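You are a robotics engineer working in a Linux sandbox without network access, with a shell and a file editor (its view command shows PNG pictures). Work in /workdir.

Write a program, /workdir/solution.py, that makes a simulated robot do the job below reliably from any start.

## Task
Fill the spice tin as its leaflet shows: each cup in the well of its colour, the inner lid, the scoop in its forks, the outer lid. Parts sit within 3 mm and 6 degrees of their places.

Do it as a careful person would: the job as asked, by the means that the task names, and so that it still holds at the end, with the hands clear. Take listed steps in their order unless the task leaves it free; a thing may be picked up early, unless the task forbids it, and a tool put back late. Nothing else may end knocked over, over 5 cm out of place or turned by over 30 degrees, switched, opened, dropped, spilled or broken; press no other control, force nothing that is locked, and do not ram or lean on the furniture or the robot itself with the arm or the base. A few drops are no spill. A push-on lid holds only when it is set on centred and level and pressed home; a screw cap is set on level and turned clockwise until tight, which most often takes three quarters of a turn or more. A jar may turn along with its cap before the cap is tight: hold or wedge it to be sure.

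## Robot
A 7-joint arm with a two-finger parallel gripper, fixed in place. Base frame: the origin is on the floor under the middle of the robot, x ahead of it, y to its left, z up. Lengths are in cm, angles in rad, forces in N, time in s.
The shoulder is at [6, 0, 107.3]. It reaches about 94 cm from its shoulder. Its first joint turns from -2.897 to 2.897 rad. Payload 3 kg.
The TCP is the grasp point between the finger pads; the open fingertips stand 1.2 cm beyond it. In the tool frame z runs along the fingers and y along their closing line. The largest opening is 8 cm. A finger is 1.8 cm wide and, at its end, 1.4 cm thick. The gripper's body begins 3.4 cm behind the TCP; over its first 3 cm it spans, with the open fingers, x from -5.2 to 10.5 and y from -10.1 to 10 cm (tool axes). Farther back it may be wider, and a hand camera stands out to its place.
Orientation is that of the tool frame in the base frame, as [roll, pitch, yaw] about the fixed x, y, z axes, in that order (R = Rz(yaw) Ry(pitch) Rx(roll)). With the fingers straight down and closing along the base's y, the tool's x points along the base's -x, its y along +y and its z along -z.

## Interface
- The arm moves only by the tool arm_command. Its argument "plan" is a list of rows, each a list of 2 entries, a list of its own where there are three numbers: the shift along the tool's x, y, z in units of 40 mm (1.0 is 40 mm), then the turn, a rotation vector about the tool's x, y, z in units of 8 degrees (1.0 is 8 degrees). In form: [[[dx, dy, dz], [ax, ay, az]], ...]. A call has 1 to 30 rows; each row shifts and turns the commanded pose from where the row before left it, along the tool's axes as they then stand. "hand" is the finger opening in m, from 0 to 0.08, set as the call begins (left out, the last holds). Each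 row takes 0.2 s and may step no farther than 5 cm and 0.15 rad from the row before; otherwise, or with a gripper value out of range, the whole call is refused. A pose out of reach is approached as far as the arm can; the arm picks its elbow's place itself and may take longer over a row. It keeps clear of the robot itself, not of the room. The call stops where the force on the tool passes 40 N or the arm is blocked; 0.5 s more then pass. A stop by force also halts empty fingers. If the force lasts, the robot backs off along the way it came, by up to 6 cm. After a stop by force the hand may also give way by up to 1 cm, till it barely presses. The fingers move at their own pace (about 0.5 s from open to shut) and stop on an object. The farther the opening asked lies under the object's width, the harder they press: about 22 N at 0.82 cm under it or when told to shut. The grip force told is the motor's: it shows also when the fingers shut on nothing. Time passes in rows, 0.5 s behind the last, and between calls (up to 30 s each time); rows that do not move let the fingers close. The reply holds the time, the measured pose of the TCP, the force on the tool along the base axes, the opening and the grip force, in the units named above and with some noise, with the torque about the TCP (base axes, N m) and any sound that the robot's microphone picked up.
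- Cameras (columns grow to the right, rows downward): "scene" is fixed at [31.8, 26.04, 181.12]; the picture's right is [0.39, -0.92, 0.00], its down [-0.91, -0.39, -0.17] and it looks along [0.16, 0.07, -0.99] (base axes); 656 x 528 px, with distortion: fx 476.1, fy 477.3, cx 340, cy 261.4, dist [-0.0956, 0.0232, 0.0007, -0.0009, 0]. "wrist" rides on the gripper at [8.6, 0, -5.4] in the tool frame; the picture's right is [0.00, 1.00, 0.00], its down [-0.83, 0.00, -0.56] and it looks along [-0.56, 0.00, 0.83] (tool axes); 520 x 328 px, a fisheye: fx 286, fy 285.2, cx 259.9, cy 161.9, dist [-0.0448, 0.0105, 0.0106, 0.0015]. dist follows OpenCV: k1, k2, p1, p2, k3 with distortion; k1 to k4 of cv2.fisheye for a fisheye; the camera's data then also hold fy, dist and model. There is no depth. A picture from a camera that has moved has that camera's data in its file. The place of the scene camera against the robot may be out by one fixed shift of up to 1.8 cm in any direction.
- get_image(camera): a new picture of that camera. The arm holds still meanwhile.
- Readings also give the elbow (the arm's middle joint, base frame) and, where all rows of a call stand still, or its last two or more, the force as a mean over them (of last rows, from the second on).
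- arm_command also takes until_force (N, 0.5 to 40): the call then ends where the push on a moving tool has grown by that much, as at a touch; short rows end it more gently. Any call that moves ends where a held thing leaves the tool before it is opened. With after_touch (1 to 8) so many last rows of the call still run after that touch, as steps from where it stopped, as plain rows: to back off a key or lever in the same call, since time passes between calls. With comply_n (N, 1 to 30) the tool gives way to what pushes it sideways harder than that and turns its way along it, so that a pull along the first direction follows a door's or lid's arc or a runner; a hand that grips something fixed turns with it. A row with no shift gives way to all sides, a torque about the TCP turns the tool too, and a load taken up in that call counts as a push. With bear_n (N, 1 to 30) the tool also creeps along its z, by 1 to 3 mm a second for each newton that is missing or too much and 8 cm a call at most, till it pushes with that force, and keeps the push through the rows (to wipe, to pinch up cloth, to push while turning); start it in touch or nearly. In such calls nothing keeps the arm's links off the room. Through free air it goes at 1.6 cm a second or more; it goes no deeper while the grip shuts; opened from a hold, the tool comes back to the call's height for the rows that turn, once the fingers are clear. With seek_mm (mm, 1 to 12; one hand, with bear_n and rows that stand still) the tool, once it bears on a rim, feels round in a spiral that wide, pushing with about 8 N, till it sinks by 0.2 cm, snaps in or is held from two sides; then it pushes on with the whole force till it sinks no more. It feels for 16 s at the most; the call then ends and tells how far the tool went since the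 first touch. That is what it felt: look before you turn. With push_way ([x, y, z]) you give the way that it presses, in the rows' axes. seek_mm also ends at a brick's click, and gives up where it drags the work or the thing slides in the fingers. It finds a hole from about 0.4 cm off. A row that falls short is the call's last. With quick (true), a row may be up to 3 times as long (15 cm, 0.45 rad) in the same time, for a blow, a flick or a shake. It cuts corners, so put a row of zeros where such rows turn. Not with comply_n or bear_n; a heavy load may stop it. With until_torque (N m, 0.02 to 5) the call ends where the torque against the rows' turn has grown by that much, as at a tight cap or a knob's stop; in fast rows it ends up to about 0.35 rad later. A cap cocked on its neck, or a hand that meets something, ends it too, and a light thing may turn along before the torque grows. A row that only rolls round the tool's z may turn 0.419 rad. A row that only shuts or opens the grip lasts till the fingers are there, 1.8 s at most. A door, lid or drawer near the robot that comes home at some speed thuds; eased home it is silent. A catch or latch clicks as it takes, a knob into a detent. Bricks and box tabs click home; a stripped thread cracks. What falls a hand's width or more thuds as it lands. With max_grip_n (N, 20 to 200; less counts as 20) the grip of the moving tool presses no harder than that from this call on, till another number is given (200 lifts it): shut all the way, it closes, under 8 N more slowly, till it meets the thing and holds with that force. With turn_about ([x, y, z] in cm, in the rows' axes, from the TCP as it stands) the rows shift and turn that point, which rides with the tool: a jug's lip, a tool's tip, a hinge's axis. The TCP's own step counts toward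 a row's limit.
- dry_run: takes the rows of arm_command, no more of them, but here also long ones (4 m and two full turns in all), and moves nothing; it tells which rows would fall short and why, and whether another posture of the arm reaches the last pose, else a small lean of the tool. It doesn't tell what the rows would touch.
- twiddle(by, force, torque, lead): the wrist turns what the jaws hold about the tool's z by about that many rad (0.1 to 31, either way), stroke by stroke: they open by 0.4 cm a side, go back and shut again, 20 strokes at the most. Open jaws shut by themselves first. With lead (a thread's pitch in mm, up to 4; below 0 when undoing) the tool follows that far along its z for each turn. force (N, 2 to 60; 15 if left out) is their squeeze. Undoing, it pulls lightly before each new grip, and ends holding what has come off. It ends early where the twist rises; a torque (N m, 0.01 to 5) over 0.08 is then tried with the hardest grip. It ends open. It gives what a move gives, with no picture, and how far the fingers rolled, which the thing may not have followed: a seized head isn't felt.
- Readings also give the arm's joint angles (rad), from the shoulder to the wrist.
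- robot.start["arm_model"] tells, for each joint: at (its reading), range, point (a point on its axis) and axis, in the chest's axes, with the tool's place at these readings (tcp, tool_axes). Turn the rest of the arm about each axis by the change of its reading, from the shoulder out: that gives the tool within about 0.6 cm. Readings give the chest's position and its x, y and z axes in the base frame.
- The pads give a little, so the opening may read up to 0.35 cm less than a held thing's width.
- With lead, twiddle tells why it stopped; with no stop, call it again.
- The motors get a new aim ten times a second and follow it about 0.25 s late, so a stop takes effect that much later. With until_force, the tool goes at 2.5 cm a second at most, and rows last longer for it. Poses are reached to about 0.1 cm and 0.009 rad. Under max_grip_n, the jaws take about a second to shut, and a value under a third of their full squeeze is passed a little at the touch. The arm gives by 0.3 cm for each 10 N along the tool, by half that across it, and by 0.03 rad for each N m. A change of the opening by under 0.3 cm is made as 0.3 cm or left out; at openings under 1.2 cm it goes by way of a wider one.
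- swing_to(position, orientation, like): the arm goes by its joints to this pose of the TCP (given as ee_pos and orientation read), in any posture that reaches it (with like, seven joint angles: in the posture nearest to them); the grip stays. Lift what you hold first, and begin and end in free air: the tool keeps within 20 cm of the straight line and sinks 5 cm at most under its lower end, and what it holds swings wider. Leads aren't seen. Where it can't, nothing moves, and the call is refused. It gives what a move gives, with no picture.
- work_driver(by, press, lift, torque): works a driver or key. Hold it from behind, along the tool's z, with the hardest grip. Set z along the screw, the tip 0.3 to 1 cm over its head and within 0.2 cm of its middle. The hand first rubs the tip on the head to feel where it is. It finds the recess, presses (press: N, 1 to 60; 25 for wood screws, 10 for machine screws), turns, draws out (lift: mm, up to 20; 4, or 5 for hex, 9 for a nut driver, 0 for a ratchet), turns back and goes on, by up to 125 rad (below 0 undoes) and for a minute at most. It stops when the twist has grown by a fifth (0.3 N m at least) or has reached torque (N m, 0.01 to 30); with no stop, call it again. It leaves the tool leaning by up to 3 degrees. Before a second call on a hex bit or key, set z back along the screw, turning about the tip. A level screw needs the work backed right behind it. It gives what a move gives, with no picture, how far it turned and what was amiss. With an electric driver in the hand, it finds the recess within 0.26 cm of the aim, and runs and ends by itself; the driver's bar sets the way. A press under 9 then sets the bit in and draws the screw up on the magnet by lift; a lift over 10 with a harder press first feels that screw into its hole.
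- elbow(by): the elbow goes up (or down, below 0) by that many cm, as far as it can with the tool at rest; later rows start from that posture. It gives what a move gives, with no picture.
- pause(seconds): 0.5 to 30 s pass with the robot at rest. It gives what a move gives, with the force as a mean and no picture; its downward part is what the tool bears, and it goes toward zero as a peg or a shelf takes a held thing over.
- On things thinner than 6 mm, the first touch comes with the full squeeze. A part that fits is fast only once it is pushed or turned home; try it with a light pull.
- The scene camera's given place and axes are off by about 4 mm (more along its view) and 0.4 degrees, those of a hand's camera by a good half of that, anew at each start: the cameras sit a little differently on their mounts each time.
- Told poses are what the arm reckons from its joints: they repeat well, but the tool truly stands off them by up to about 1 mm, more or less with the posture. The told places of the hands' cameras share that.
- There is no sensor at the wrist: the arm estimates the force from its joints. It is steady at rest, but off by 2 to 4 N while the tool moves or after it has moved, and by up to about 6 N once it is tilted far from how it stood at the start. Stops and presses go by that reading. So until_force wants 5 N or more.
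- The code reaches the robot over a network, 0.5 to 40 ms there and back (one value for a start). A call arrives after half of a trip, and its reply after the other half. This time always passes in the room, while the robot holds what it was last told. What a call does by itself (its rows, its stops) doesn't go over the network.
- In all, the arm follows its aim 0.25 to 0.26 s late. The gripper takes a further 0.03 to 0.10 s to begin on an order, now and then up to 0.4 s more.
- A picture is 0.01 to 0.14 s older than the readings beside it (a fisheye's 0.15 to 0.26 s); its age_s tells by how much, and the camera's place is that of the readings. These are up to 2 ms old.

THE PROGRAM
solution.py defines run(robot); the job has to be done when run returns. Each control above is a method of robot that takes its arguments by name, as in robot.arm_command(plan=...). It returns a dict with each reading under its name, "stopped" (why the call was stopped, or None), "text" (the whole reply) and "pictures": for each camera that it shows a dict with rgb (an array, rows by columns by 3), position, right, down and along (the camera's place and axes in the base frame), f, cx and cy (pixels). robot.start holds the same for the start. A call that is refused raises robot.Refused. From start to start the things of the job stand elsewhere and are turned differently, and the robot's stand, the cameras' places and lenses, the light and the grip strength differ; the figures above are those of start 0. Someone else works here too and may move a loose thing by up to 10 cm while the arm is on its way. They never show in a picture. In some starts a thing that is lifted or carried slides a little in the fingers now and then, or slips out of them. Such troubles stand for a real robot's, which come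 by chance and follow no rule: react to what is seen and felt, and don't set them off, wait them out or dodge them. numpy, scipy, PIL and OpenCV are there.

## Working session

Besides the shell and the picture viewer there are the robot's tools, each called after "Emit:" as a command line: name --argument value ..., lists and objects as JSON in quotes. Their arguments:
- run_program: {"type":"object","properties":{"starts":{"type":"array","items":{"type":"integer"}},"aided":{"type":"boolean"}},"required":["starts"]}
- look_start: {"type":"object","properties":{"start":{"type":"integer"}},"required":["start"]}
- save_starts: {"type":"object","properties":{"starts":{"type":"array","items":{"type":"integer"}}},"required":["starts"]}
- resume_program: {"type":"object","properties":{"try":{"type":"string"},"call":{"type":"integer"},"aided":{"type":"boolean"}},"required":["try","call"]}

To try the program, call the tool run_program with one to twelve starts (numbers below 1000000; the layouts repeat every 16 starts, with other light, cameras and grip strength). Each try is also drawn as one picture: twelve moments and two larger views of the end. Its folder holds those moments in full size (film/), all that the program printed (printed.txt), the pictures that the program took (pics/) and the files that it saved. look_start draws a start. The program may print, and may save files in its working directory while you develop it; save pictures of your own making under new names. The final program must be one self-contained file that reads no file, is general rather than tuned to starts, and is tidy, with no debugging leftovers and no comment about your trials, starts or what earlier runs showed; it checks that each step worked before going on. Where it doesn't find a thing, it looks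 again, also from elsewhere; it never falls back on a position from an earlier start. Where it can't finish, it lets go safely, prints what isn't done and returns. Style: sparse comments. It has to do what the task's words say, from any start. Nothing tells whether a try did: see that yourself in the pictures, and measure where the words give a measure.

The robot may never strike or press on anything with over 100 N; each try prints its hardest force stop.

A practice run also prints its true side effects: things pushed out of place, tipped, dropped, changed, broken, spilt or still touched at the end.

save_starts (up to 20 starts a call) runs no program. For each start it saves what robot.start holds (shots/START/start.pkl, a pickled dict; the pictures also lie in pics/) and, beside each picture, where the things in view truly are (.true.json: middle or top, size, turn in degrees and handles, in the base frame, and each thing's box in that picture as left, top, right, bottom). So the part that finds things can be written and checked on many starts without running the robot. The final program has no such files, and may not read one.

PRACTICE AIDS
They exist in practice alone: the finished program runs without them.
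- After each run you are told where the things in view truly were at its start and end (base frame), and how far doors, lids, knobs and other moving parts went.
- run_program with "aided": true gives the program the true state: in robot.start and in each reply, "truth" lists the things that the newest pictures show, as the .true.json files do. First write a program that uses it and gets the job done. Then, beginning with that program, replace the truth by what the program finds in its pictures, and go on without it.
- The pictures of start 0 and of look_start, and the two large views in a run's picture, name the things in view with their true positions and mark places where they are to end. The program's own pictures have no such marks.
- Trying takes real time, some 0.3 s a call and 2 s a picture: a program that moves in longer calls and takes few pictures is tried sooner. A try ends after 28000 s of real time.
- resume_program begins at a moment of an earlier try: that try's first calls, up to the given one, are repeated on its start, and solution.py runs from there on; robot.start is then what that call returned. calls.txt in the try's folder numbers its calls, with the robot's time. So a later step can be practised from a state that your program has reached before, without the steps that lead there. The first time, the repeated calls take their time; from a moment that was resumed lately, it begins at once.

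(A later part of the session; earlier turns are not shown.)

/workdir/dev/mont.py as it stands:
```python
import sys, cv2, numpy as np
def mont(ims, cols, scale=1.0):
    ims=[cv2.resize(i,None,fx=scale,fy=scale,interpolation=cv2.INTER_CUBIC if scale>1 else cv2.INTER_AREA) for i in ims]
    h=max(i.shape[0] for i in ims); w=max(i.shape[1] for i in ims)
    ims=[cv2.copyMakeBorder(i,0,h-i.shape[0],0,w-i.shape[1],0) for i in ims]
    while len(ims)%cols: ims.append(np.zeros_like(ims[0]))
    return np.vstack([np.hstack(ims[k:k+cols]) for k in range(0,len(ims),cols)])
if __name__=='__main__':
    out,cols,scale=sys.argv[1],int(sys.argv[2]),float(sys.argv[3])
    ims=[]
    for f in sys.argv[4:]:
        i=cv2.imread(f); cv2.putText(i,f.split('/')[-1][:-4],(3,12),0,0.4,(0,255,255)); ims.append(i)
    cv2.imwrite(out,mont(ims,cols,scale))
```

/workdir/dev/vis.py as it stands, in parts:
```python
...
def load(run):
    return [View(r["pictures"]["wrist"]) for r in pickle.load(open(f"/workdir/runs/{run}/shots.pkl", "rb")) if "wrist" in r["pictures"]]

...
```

Emit:
run_program --starts '[16,17,18,19,21,23,24,25,27,28,29,30]' --aided true

```text
start 16: the program ran to its end; ended at 129 s after 65 calls; force stops 0; side effects: none; picture: runs/007_start16/film.png
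truly, at the start (base frame, cm): round spice tin middle [53.0, 28.9, 76.4], turned 51.0 degrees; turmeric cup middle [55.9, 7.4, 76.6], turned 87.0 degrees; chilli cup middle [43.2, 41.5, 76.6], turned -26.0 degrees; cardamom cup middle [71.1, -7.4, 76.6], turned -116.0 degrees; salt cup middle [24.8, 52.4, 76.6], turned -107.0 degrees; cumin cup middle [59.6, 0.2, 76.3], turned 156.0 degrees; mustard seed cup middle [27.9, 42.5, 76.6], turned -57.0 degrees; rose petal cup middle [70.9, 7.3, 76.6], turned -45.0 degrees; inner lid middle [42.9, 67.6, 75.9], turned 25.0 degrees; wooden spice scoop middle [34.3, 49.5, 75.9], turned -44.0 degrees; outer lid middle [79.8, 16.2, 77.7], turned -45.0 degrees; spice board middle [36.9, 52.6, 74.7], turned -44.0 degrees; tiffin lid middle [16.4, 58.5, 75.4], turned 135.0 degrees; spice tin leaflet middle [80.5, 54.4, 87.3], turned -39.0 degrees
truly, at the end (base frame, cm): round spice tin middle [53.0, 28.9, 76.4], turned 51.0 degrees; turmeric cup middle [55.9, 7.4, 76.6], turned 87.0 degrees; chilli cup middle [43.2, 41.5, 76.6], turned -26.0 degrees; cardamom cup middle [71.1, -7.4, 76.6], turned -116.0 degrees; salt cup middle [24.8, 52.4, 76.6], turned -107.0 degrees; cumin cup middle [59.6, 0.2, 76.3], turned 156.0 degrees; mustard seed cup middle [27.9, 42.5, 76.6], turned -57.0 degrees; rose petal cup middle [70.9, 7.3, 76.6], turned -45.0 degrees; inner lid middle [42.9, 67.6, 75.9], turned 25.0 degrees; wooden spice scoop middle [34.3, 49.5, 75.9], turned -44.0 degrees; outer lid middle [79.8, 16.2, 77.7], turned -45.0 degrees; tiffin lid middle [16.4, 58.5, 75.4], turned 135.0 degrees; spice board middle [36.9, 52.6, 74.7], turned -44.0 degrees; blue napkin middle [25.7, 74.4, 76.6], its own corners [[24.4,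 75.5, 74.0], [33.2, 79.3, 74.5], [24.9, 81.5, 74.1], [17.8, 73.8, 74.7]], 14% lying open; red tiffin tin middle [5.4, 62.3, 76.3], turned -45.0 degrees
cpu 0.7

start 17: the program ran to its end; ended at 129 s after 65 calls; force stops 0; side effects: none; picture: runs/007_start17/film.png
truly, at the start (base frame, cm): round spice tin middle [59.7, 49.6, 76.4], turned -45.0 degrees; turmeric cup middle [54.4, 24.7, 76.3], turned 99.0 degrees; chilli cup middle [22.6, 50.7, 76.4], turned 37.0 degrees; cardamom cup middle [65.4, 14.2, 76.6], turned 106.0 degrees; salt cup middle [20.5, 59.7, 76.6], turned -33.0 degrees; cumin cup middle [74.8, 45.1, 76.3], turned -20.0 degrees; mustard seed cup middle [38.8, 50.0, 76.6], turned -154.0 degrees; rose petal cup middle [70.9, 21.4, 76.6], turned -45.0 degrees; inner lid middle [47.3, 65.7, 76.0], turned 138.0 degrees; wooden spice scoop middle [33.8, 59.1, 75.9], turned -46.0 degrees; outer lid middle [79.8, 30.3, 77.7], turned -45.0 degrees; spice board middle [36.5, 62.1, 74.7], turned -46.0 degrees
truly, at the end (base frame, cm): round spice tin middle [59.7, 49.6, 76.4], turned -45.0 degrees; turmeric cup middle [54.4, 24.7, 76.3], turned 99.0 degrees; chilli cup middle [22.6, 50.7, 76.4], turned 37.0 degrees; cardamom cup middle [65.4, 14.2, 76.6], turned 106.0 degrees; salt cup middle [20.5, 59.7, 76.6], turned -33.0 degrees; cumin cup middle [74.8, 45.1, 76.3], turned -20.0 degrees; mustard seed cup middle [38.8, 50.0, 76.6], turned -154.0 degrees; rose petal cup middle [70.9, 21.4, 76.6], turned -45.0 degrees; inner lid middle [47.3, 65.7, 76.0], turned 138.0 degrees; wooden spice scoop middle [33.8, 59.1, 75.9], turned -46.0 degrees; outer lid middle [79.8, 30.3, 77.7], turned -45.0 degrees; tiffin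 lid middle [16.4, 72.7, 75.4], turned 135.0 degrees; spice board middle [36.5, 62.1, 74.7], turned -46.0 degrees; red tiffin tin middle [5.4, 76.4, 76.3], turned -45.0 degrees; blue napkin middle [25.7, 88.5, 76.6], its own corners [[24.4, 89.7, 74.0], [33.2, 93.4, 74.5], [24.9, 95.6, 74.1], [17.8, 88.0, 74.7]], 14% lying open
cpu 0.7

start 18: the program ran to its end; ended at 129 s after 65 calls; force stops 0; side effects: none; picture: runs/007_start18/film.png
truly, at the start (base frame, cm): round spice tin middle [47.0, 35.3, 76.4], turned 98.0 degrees; turmeric cup middle [55.9, 18.7, 76.6], turned 128.0 degrees; chilli cup middle [20.9, 63.1, 76.6], turned 156.0 degrees; cardamom cup middle [68.0, 2.5, 76.6], turned -153.0 degrees; salt cup middle [13.9, 53.0, 76.3], turned -32.0 degrees; cumin cup middle [62.2, 12.7, 76.6], turned -45.0 degrees; mustard seed cup middle [33.1, 43.6, 76.4], turned 134.0 degrees; rose petal cup middle [67.4, 17.9, 76.6], turned -45.0 degrees; inner lid middle [35.5, 71.8, 76.0], turned 138.0 degrees; wooden spice scoop middle [28.8, 58.1, 75.9], turned -45.0 degrees; outer lid middle [76.3, 26.8, 77.7], turned -45.0 degrees; spice board middle [71.1, 21.6, 74.4], turned -45.0 degrees
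truly, at the end (base frame, cm): round spice tin middle [54.7, 40.0, 76.4], turned 98.0 degrees; turmeric cup middle [55.9, 18.7, 76.6], turned 128.0 degrees; chilli cup middle [20.9, 63.1, 76.6], turned 156.0 degrees; cardamom cup middle [68.0, 2.5, 76.6], turned -153.0 degrees; salt cup middle [13.9, 53.0, 76.3], turned -32.0 degrees; cumin cup middle [62.2, 12.7, 76.6], turned -45.0 degrees; mustard seed cup middle [33.1, 43.6, 76.4], turned 134.0 degrees; rose petal cup middle [67.4, 17.9, 76.6], turned -45.0 degrees; inner lid middle [35.5, 71.8, 76.0], turned 138.0 degrees; wooden spice scoop middle [28.8, 58.1, 75.9], turned -45.0 degrees; outer lid middle [76.3, 26.8, 77.7], turned -45.0 degrees; tiffin lid middle [12.9, 69.2, 75.4], turned 135.0 degrees; spice board middle [31.5, 61.2, 74.7], turned -45.0 degrees; red tiffin tin middle [1.9, 72.9, 76.3], turned -45.0 degrees; blue napkin middle [22.1, 85.0, 76.6], its own corners [[20.9, 86.1, 74.0], [29.6, 89.9, 74.5], [21.4, 92.1, 74.1], [14.3, 84.4, 74.7]], 14% lying open
cpu 0.8

start 19: the program ran to its end; ended at 129 s after 65 calls; force stops 0; side effects: none; picture: runs/007_start19/film.png
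truly, at the start (base frame, cm): round spice tin middle [43.6, 48.7, 76.4], turned -134.0 degrees; turmeric cup middle [54.3, 31.4, 76.6], turned -127.0 degrees; chilli cup middle [15.0, 55.8, 76.6], turned -66.0 degrees; cardamom cup middle [55.9, 39.9, 76.3], turned 12.0 degrees; salt cup middle [19.3, 48.1, 76.6], turned -147.0 degrees; cumin cup middle [56.9, 12.0, 76.6], turned -83.0 degrees; mustard seed cup middle [27.3, 54.6, 76.6], turned -168.0 degrees; rose petal cup middle [47.8, 27.6, 76.6], turned 172.0 degrees; inner lid middle [30.3, 80.3, 76.0], turned 137.0 degrees; wooden spice scoop middle [22.0, 63.2, 75.9], turned -43.0 degrees; outer lid middle [72.9, 34.2, 77.7], turned -127.0 degrees; spice board middle [24.6, 66.3, 74.7], turned -43.0 degrees; tiffin lid middle [5.8, 76.2, 75.4], turned 135.0 degrees; red tiffin tin middle [-5.2, 80.0, 76.3], turned -45.0 degrees
truly, at the end (base frame, cm): round spice tin middle [43.6, 48.7, 76.4], turned -134.0 degrees; turmeric cup middle [54.3, 31.4, 76.6], turned -127.0 degrees; chilli cup middle [15.0, 55.8, 76.6], turned -66.0 degrees; cardamom cup middle [55.9, 39.9, 76.3], turned 12.0 degrees; salt cup middle [19.3, 48.1, 76.6], turned -147.0 degrees; cumin cup middle [56.9, 12.0, 76.6], turned -83.0 degrees; mustard seed cup middle [27.3, 54.6, 76.6], turned -168.0 degrees; rose petal cup middle [47.8, 27.6, 76.6], turned 172.0 degrees; inner lid middle [30.3, 80.3, 76.0], turned 137.0 degrees; wooden spice scoop middle [22.0, 63.2, 75.9], turned -43.0 degrees; outer lid middle [72.9, 34.2, 77.7], turned -127.0 degrees; spice board middle [24.6, 66.3, 74.7], turned -43.0 degrees; tiffin lid middle [5.8, 76.2, 75.4], turned 135.0 degrees; red tiffin tin middle [-5.2, 80.0, 76.3], turned -45.0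 degrees; blue napkin middle [15.1, 92.1, 76.6], its own corners [[13.8, 93.2, 74.0], [22.6, 97.0, 74.5], [14.3, 99.2, 74.1], [7.2, 91.5, 74.7]], 14% lying open
cpu 0.7

start 21: the program ran to its end; ended at 131 s after 65 calls; force stops 0; side effects: none; picture: runs/007_start21/film.png
truly, at the start (base frame, cm): round spice tin middle [52.4, 43.7, 76.4], turned 37.0 degrees; turmeric cup middle [57.0, 19.8, 76.6], turned -45.0 degrees; chilli cup middle [11.8, 52.4, 76.6], turned 97.0 degrees; cardamom cup middle [72.4, 8.2, 76.6], turned -138.0 degrees; salt cup middle [34.0, 47.4, 76.6], turned 176.0 degrees; cumin cup middle [57.6, 10.7, 76.6], turned 93.0 degrees; mustard seed cup middle [18.8, 43.1, 76.6], turned 51.0 degrees; rose petal cup middle [47.9, 14.3, 76.3], turned 4.0 degrees; inner lid middle [32.4, 70.4, 76.0], turned -137.0 degrees; wooden spice scoop middle [25.3, 54.6, 75.9], turned -45.0 degrees; outer lid middle [73.5, 25.4, 77.7], turned -45.0 degrees; spice board middle [27.9, 57.6, 74.7], turned -45.0 degrees; tiffin lid middle [9.3, 65.6, 75.4], turned 135.0 degrees; red tiffin tin middle [-1.6, 69.4, 76.3], turned -45.0 degrees
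truly, at the end (base frame, cm): round spice tin middle [52.4, 43.7, 76.4], turned 37.0 degrees; turmeric cup middle [57.0, 19.8, 76.6], turned -45.0 degrees; chilli cup middle [11.8, 52.4, 76.6], turned 97.0 degrees; cardamom cup middle [72.4, 8.2, 76.6], turned -138.0 degrees; salt cup middle [34.0, 47.4, 76.6], turned 176.0 degrees; cumin cup middle [57.6, 10.7, 76.6], turned 93.0 degrees; mustard seed cup middle [18.8, 43.1, 76.6], turned 51.0 degrees; rose petal cup middle [47.9, 14.3, 76.3], turned 4.0 degrees; inner lid middle [32.4, 70.4, 76.0], turned -137.0 degrees; wooden spice scoop middle [25.3, 54.6, 75.9], turned -45.0 degrees; outer lid middle [73.5, 25.4, 77.7], turned -45.0 degrees; tiffin lid middle [9.3, 65.6, 75.4], turned 135.0 degrees; spice board middle [27.9, 57.6, 74.7], turned -45.0 degrees; red tiffin tin middle [-1.6, 69.4, 76.3], turned -45.0 degrees; blue napkin middle [18.6, 81.5, 76.6], its own corners [[17.3, 82.6, 74.0], [26.1, 86.4, 74.5], [17.9, 88.6, 74.1], [10.7, 80.9, 74.7]], 14% lying open
cpu 0.7

start 23: the program ran to its end; ended at 130 s after 65 calls; force stops 0; side effects: none; picture: runs/007_start23/film.png
truly, at the start (base frame, cm): round spice tin middle [49.9, 47.0, 76.4], turned -45.0 degrees; turmeric cup middle [51.0, 18.2, 76.6], turned -148.0 degrees; chilli cup middle [12.0, 57.5, 76.3], turned 179.0 degrees; cardamom cup middle [63.6, 41.2, 76.2], turned 63.0 degrees; salt cup middle [25.6, 42.3, 76.3], turned -70.0 degrees; cumin cup middle [59.3, 25.0, 76.6], turned 20.0 degrees; mustard seed cup middle [26.6, 52.9, 76.6], turned 35.0 degrees; rose petal cup middle [54.4, 31.7, 76.3], turned 177.0 degrees; inner lid middle [36.6, 70.3, 76.0], turned 50.0 degrees; wooden spice scoop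 middle [27.3, 61.5, 75.9], turned -49.0 degrees; outer lid middle [76.4, 29.6, 77.7], turned -34.0 degrees
truly, at the end (base frame, cm): round spice tin middle [49.9, 47.0, 76.4], turned -45.0 degrees; turmeric cup middle [51.0, 18.2, 76.6], turned -148.0 degrees; chilli cup middle [12.0, 57.5, 76.3], turned 179.0 degrees; cardamom cup middle [63.6, 41.2, 76.2], turned 63.0 degrees; salt cup middle [25.6, 42.3, 76.3], turned -70.0 degrees; cumin cup middle [59.3, 25.0, 76.6], turned 20.0 degrees; mustard seed cup middle [26.6, 52.9, 76.6], turned 35.0 degrees; rose petal cup middle [54.4, 31.7, 76.3], turned 177.0 degrees; inner lid middle [36.6, 70.3, 76.0], turned 50.0 degrees; wooden spice scoop middle [27.3, 61.5, 75.9], turned -49.0 degrees; outer lid middle [76.4, 29.6, 77.7], turned -34.0 degrees; tiffin lid middle [9.3, 72.7, 75.4], turned 135.0 degrees; spice board middle [30.2, 64.3, 74.7], turned -49.0 degrees; red tiffin tin middle [-1.6, 76.4, 76.3], turned -45.0 degrees; blue napkin middle [18.6, 88.5, 76.6], its own corners [[17.3, 89.7, 74.0], [26.1, 93.4, 74.5], [17.9, 95.6, 74.1], [10.7, 88.0, 74.7]], 14% lying open
cpu 0.7

start 24: the program ran to its end; ended at 133 s after 66 calls; force stops 0; side effects: none; picture: runs/007_start24/film.png
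truly, at the start (base frame, cm): round spice tin middle [47.5, 29.8, 76.4], turned 103.0 degrees; turmeric cup middle [53.7, 9.5, 76.6], turned 78.0 degrees; chilli cup middle [18.1, 53.9, 76.6], turned -40.0 degrees; cardamom cup middle [68.4, -5.1, 76.6], turned -139.0 degrees; salt cup middle [11.6, 48.7, 76.4], turned -72.0 degrees; cumin cup middle [62.2, 5.7, 76.6], turned -45.0 degrees; mustard seed cup middle [27.0, 38.5, 76.6], turned -134.0 degrees; rose petal cup middle [67.4, 10.8, 76.6], turned -45.0 degrees; inner lid middle [37.1, 61.3, 76.0], turned -59.0 degrees; wooden spice scoop middle [28.9, 50.2, 75.9], turned -47.0 degrees; outer lid middle [80.4, 18.5, 77.7], turned -50.0 degrees; spice board middle [31.7, 53.1, 74.7], turned -47.0 degrees; spice board middle [71.1, 14.5, 74.4], turned -45.0 degrees
truly, at the end (base frame, cm): round spice tin middle [47.5, 29.8, 76.4], turned 103.0 degrees; chilli cup middle [18.1, 53.9, 76.6], turned -40.0 degrees; salt cup middle [11.6, 48.7, 76.4], turned -72.0 degrees; mustard seed cup middle [27.0, 38.5, 76.6], turned -134.0 degrees; rose petal cup middle [67.4, 10.8, 76.6], turned -45.0 degrees; inner lid middle [37.1, 61.3, 76.0], turned -59.0 degrees; wooden spice scoop middle [28.9, 50.2, 75.9], turned -47.0 degrees; outer lid middle [80.4, 18.5, 77.7], turned -50.0 degrees; tiffin lid middle [12.9, 62.1, 75.4], turned 135.0 degrees; red tiffin tin middle [1.9, 65.8, 76.3], turned -45.0 degrees; spice board middle [31.7, 53.1, 74.7], turned -47.0 degrees; blue napkin middle [22.1, 77.9, 76.6], its own corners [[20.9, 79.1, 74.0], [29.6, 82.8, 74.5], [21.4, 85.0, 74.1], [14.3, 77.3, 74.7]], 14% lying open
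cpu 0.7

start 25: the program ran to its end; ended at 131 s after 65 calls; force stops 0; side effects: none; picture: runs/007_start25/film.png
truly, at the start (base frame, cm): round spice tin middle [52.0, 31.4, 76.4], turned -136.0 degrees; turmeric cup middle [65.8, 20.9, 76.6], turned 163.0 degrees; chilli cup middle [24.1, 44.7, 76.3], turned 21.0 degrees; cardamom cup middle [77.1, 5.4, 76.6], turned 148.0 degrees; salt cup middle [24.7, 57.0, 76.6], turned 35.0 degrees; cumin cup middle [72.9, 35.8, 76.3], turned -47.0 degrees; mustard seed cup middle [30.2, 37.2, 76.2], turned 3.0 degrees; rose petal cup middle [68.2, 12.2, 76.6], turned -126.0 degrees; inner lid middle [42.7, 62.4, 76.0], turned -48.0 degrees; wooden spice scoop middle [34.3, 54.5, 75.9], turned -48.0 degrees; outer lid middle [88.0, 23.4, 77.6], turned 123.0 degrees; spice board middle [74.6, 18.0, 74.4], turned -45.0 degrees
truly, at the end (base frame, cm): round spice tin middle [52.0, 31.4, 76.4], turned -136.0 degrees; turmeric cup middle [65.8, 20.9, 76.6], turned 163.0 degrees; chilli cup middle [24.1, 44.7, 76.3], turned 21.0 degrees; cardamom cup middle [77.1, 5.4, 76.6], turned 148.0 degrees; salt cup middle [24.7, 57.0, 76.6], turned 35.0 degrees; cumin cup middle [72.9, 35.8, 76.3], turned -47.0 degrees; mustard seed cup middle [30.2, 37.2, 76.2], turned 3.0 degrees; rose petal cup middle [68.2, 12.2, 76.6], turned -126.0 degrees; inner lid middle [42.7, 62.4, 76.0], turned -48.0 degrees; wooden spice scoop middle [34.3, 54.5, 75.9], turned -48.0 degrees; outer lid middle [88.0, 23.4, 77.6], turned 123.0 degrees; spice board middle [37.1, 57.4, 74.7], turned -48.0 degrees; tiffin lid middle [16.4, 65.6, 75.4], turned 135.0 degrees; red tiffin tin middle [5.4, 69.4, 76.3],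 turned -45.0 degrees; blue napkin middle [25.7, 81.5, 76.6], its own corners [[24.4, 82.6, 74.0], [33.2, 86.4, 74.5], [24.9, 88.6, 74.1], [17.8, 80.9, 74.7]], 14% lying open
cpu 0.7

start 27: the program ran to its end; ended at 129 s after 65 calls; force stops 0; side effects: none; picture: runs/007_start27/film.png
truly, at the start (base frame, cm): round spice tin middle [42.4, 35.7, 76.4], turned -57.0 degrees; turmeric cup middle [38.3, 13.9, 76.2], turned -131.0 degrees; chilli cup middle [14.4, 48.5, 76.6], turned 123.0 degrees; cardamom cup middle [59.8, 2.8, 76.6], turned 12.0 degrees; salt cup middle [7.7, 53.8, 76.6], turned 107.0 degrees; cumin cup middle [47.7, 15.1, 76.6], turned 28.0 degrees; mustard seed cup middle [18.2, 36.9, 76.5], turned 15.0 degrees; rose petal cup middle [56.8, 14.4, 76.6], turned -45.0 degrees; inner lid middle [26.4, 66.7, 76.0], turned -53.0 degrees; wooden spice scoop middle [21.8, 53.3, 75.9], turned -48.0 degrees; outer lid middle [65.7, 23.3, 77.7], turned -45.0 degrees; spice board middle [60.5, 18.0, 74.4], turned -45.0 degrees; spice board middle [24.5, 56.2, 74.7], turned -48.0 degrees; spice tin leaflet middle [66.2, 62.2, 87.3], turned -46.0 degrees
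truly, at the end (base frame, cm): round spice tin middle [42.4, 35.7, 76.4], turned -57.0 degrees; turmeric cup middle [38.3, 13.9, 76.2], turned -131.0 degrees; chilli cup middle [14.4, 48.5, 76.6], turned 123.0 degrees; cardamom cup middle [59.8, 2.8, 76.6], turned 12.0 degrees; salt cup middle [7.7, 53.8, 76.6], turned 107.0 degrees; cumin cup middle [47.7, 15.1, 76.6], turned 28.0 degrees; mustard seed cup middle [18.2, 36.9, 76.5], turned 15.0 degrees; rose petal cup middle [56.8, 14.4, 76.6], turned -45.0 degrees; inner lid middle [26.4, 66.7, 76.0], turned -53.0 degrees; wooden spice scoop middle [21.8, 53.3, 75.9], turned -48.0 degrees; outer lid middle [65.7, 23.3, 77.7], turned -45.0 degrees; tiffin lid middle [2.3, 65.6, 75.4], turned 135.0 degrees; spice board middle [24.5, 56.2, 74.7], turned -48.0 degrees; red tiffin tin middle [-8.7, 69.4, 76.3], turned -45.0 degrees; blue napkin middle [11.5, 81.5, 76.6], its own corners [[10.3, 82.6, 74.0], [19.0, 86.4, 74.5], [10.8, 88.6, 74.1], [3.7, 80.9, 74.7]], 14% lying open
cpu 0.7

start 28: the program ran to its end; ended at 133 s after 65 calls; force stops 0; side effects: none; picture: runs/007_start28/film.png
truly, at the start (base frame, cm): round spice tin middle [67.9, 42.4, 76.4], turned -163.0 degrees; turmeric cup middle [66.4, 17.0, 76.6], turned -48.0 degrees; chilli cup middle [32.0, 59.4, 76.6], turned 30.0 degrees; cardamom cup middle [78.8, -1.6, 76.6], turned -82.0 degrees; salt cup middle [38.0, 35.4, 76.2], turned -136.0 degrees; cumin cup middle [71.9, 12.6, 76.6], turned -4.0 degrees; mustard seed cup middle [33.7, 48.6, 76.6], turned -10.0 degrees; rose petal cup middle [82.7, 9.6, 76.6], turned -67.0 degrees; inner lid middle [48.9, 67.0, 76.0], turned -45.0 degrees; wooden spice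 scoop middle [39.4, 54.6, 75.9], turned -45.0 degrees; outer lid middle [88.0, 23.3, 77.7], turned -45.0 degrees
truly, at the end (base frame, cm): round spice tin middle [67.9, 42.4, 76.4], turned -163.0 degrees; turmeric cup middle [66.4, 17.0, 76.6], turned -48.0 degrees; chilli cup middle [32.0, 59.4, 76.6], turned 30.0 degrees; cardamom cup middle [78.8, -1.6, 76.6], turned -82.0 degrees; salt cup middle [38.0, 35.4, 76.2], turned -136.0 degrees; cumin cup middle [71.9, 12.6, 76.6], turned -4.0 degrees; mustard seed cup middle [33.7, 48.6, 76.6], turned -10.0 degrees; rose petal cup middle [82.7, 9.6, 76.6], turned -67.0 degrees; inner lid middle [48.9, 67.0, 76.0], turned -45.0 degrees; wooden spice scoop middle [39.4, 54.6, 75.9], turned -45.0 degrees; outer lid middle [88.0, 23.3, 77.7], turned -45.0 degrees; spice board middle [42.1, 57.6, 74.7], turned -45.0 degrees; tiffin lid middle [23.5, 65.6, 75.4], turned 135.0 degrees; blue napkin middle [32.7, 81.5, 76.6], its own corners [[31.5, 82.6, 74.0], [40.2, 86.4, 74.5], [32.0, 88.6, 74.1], [24.9, 80.9, 74.7]], 14% lying open; red tiffin tin middle [12.5, 69.4, 76.3], turned -45.0 degrees
cpu 0.7

start 29: the program ran to its end; ended at 128 s after 65 calls; force stops 0; side effects: none; picture: runs/007_start29/film.png
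truly, at the start (base frame, cm): round spice tin middle [52.1, 31.3, 76.4], turned 130.0 degrees; turmeric cup middle [73.1, 12.3, 76.6], turned -178.0 degrees; chilli cup middle [31.9, 46.7, 76.6], turned -109.0 degrees; cardamom cup middle [74.7, 1.5, 76.6], turned -41.0 degrees; salt cup middle [17.5, 48.8, 76.2], turned -21.0 degrees; cumin cup middle [68.8, 6.6, 76.6], turned -41.0 degrees; mustard seed cup middle [56.6, 53.2, 76.4], turned -41.0 degrees; rose petal cup middle [84.0, 12.6, 76.6], turned 54.0 degrees; inner lid middle [44.9, 63.6, 76.0], turned 50.0 degrees; wooden spice scoop middle [35.9, 51.1, 75.9], turned -45.0 degrees; outer lid middle [78.6, 27.8, 77.7], turned 136.0 degrees; spice board middle [38.5, 54.1, 74.7], turned -45.0 degrees
truly, at the end (base frame, cm): round spice tin middle [52.1, 31.3, 76.4], turned 130.0 degrees; turmeric cup middle [73.1, 12.3, 76.6], turned -178.0 degrees; chilli cup middle [31.9, 46.7, 76.6], turned -109.0 degrees; cardamom cup middle [74.7, 1.5, 76.6], turned -41.0 degrees; salt cup middle [17.5, 48.8, 76.2], turned -21.0 degrees; cumin cup middle [68.8, 6.6, 76.6], turned -41.0 degrees; mustard seed cup middle [56.6, 53.2, 76.4], turned -41.0 degrees; rose petal cup middle [84.0, 12.6, 76.6], turned 54.0 degrees; inner lid middle [44.9, 63.6, 76.0], turned 50.0 degrees; wooden spice scoop middle [35.9, 51.1, 75.9], turned -45.0 degrees; outer lid middle [78.6, 27.8, 77.7], turned 136.0 degrees; tiffin lid middle [19.9, 62.1, 75.4], turned 135.0 degrees; red tiffin tin middle [9.0, 65.8, 76.3], turned -45.0 degrees; spice board middle [38.5, 54.1, 74.7], turned -45.0 degrees; blue napkin middle [29.2, 77.9, 76.6], its own corners [[27.9, 79.1, 74.0], [36.7, 82.8, 74.5], [28.5, 85.0, 74.1], [21.3,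 77.3, 74.7]], 14% lying open
cpu 0.7

start 30: the program ran to its end; ended at 130 s after 65 calls; force stops 0; side effects: none; picture: runs/007_start30/film.png
truly, at the start (base frame, cm): round spice tin middle [52.1, 41.8, 76.4], turned -137.0 degrees; turmeric cup middle [52.3, 19.1, 76.6], turned 14.0 degrees; chilli cup middle [22.9, 49.9, 76.6], turned -44.0 degrees; cardamom cup middle [63.9, 4.1, 76.3], turned -168.0 degrees; salt cup middle [16.5, 58.3, 76.6], turned 146.0 degrees; cumin cup middle [62.1, 23.8, 76.6], turned -118.0 degrees; mustard seed cup middle [25.5, 41.5, 76.6], turned 103.0 degrees; rose petal cup middle [58.7, 11.8, 76.6], turned -40.0 degrees; inner lid middle [36.8, 64.3, 76.0], turned -44.0 degrees; wooden spice scoop middle [29.0, 55.9, 75.9], turned -44.0 degrees; outer lid middle [76.5, 28.0, 77.7], turned -47.0 degrees; spice board middle [71.1, 22.9, 74.4], turned -47.0 degrees; spice board middle [31.6, 58.9, 74.7], turned -44.0 degrees
truly, at the end (base frame, cm): round spice tin middle [52.1, 41.8, 76.4], turned -137.0 degrees; turmeric cup middle [52.3, 19.1, 76.6], turned 14.0 degrees; chilli cup middle [22.9, 49.9, 76.6], turned -44.0 degrees; cardamom cup middle [63.9, 4.1, 76.3], turned -168.0 degrees; salt cup middle [16.5, 58.3, 76.6], turned 146.0 degrees; cumin cup middle [62.1, 23.8, 76.6], turned -118.0 degrees; mustard seed cup middle [25.5, 41.5, 76.6], turned 103.0 degrees; rose petal cup middle [58.7, 11.8, 76.6], turned -40.0 degrees; inner lid middle [36.8, 64.3, 76.0], turned -44.0 degrees; wooden spice scoop middle [29.0, 55.9, 75.9], turned -44.0 degrees; outer lid middle [76.5, 28.0, 77.7], turned -47.0 degrees; tiffin lid middle [12.9, 69.2, 75.4], turned 135.0 degrees; spice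 board middle [31.6, 58.9, 74.7], turned -44.0 degrees; red tiffin tin middle [1.9, 72.9, 76.3], turned -45.0 degrees; blue napkin middle [22.1, 85.0, 76.6], its own corners [[20.9, 86.1, 74.0], [29.6, 89.9, 74.5], [21.4, 92.1, 74.1], [14.3, 84.4, 74.7]], 14% lying open
cpu 0.7
```

```bash
cd /workdir/dev && cat > moved.py <<'EOF'
import pickle, sys, numpy as np
for d in sys.argv[1:]:
    log = pickle.load(open(d + "/log.pkl", "rb")); last = {}; ee=None
    for i,(n, kw, r) in enumerate(log):
        prev=ee
        if "ee_pos" in r: ee = (r["time_s"], r["ee_pos"])
        for t in r.get("truth", []):
            c = np.array(t["centre"])
            if t["name"] in last and "board" not in t["name"] and np.linalg.norm(c - last[t["name"]]) > 0.5: print(d, i, n, t["name"], last[t["name"]], c, prev, ee)
            last[t["name"]] = c
EOF
python3 moved.py ../runs/006* ../runs/007*; grep -h -v "^cpu" ../runs/007*/printed.txt | head; cd ../runs/006_start6/pics; F=($(ls *wrist.png)); python3 /workdir/dev/mont.py /tmp/a.png 3 1.2 ${F[@]:1:12}
```

```text
../runs/006_start4 19 arm_command round spice tin [54.2 42.3 76.4] [61.3 47.8 76.4] (32.8, [53.07, 43.12, 87.73]) (37.0, [54.34, 42.44, 84.29])
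../runs/007_start18 19 arm_command round spice tin [47.  35.3 76.4] [54.7 40.  76.4] (32.2, [45.82, 36.02, 87.78]) (36.3, [47.16, 35.43, 84.26])
```

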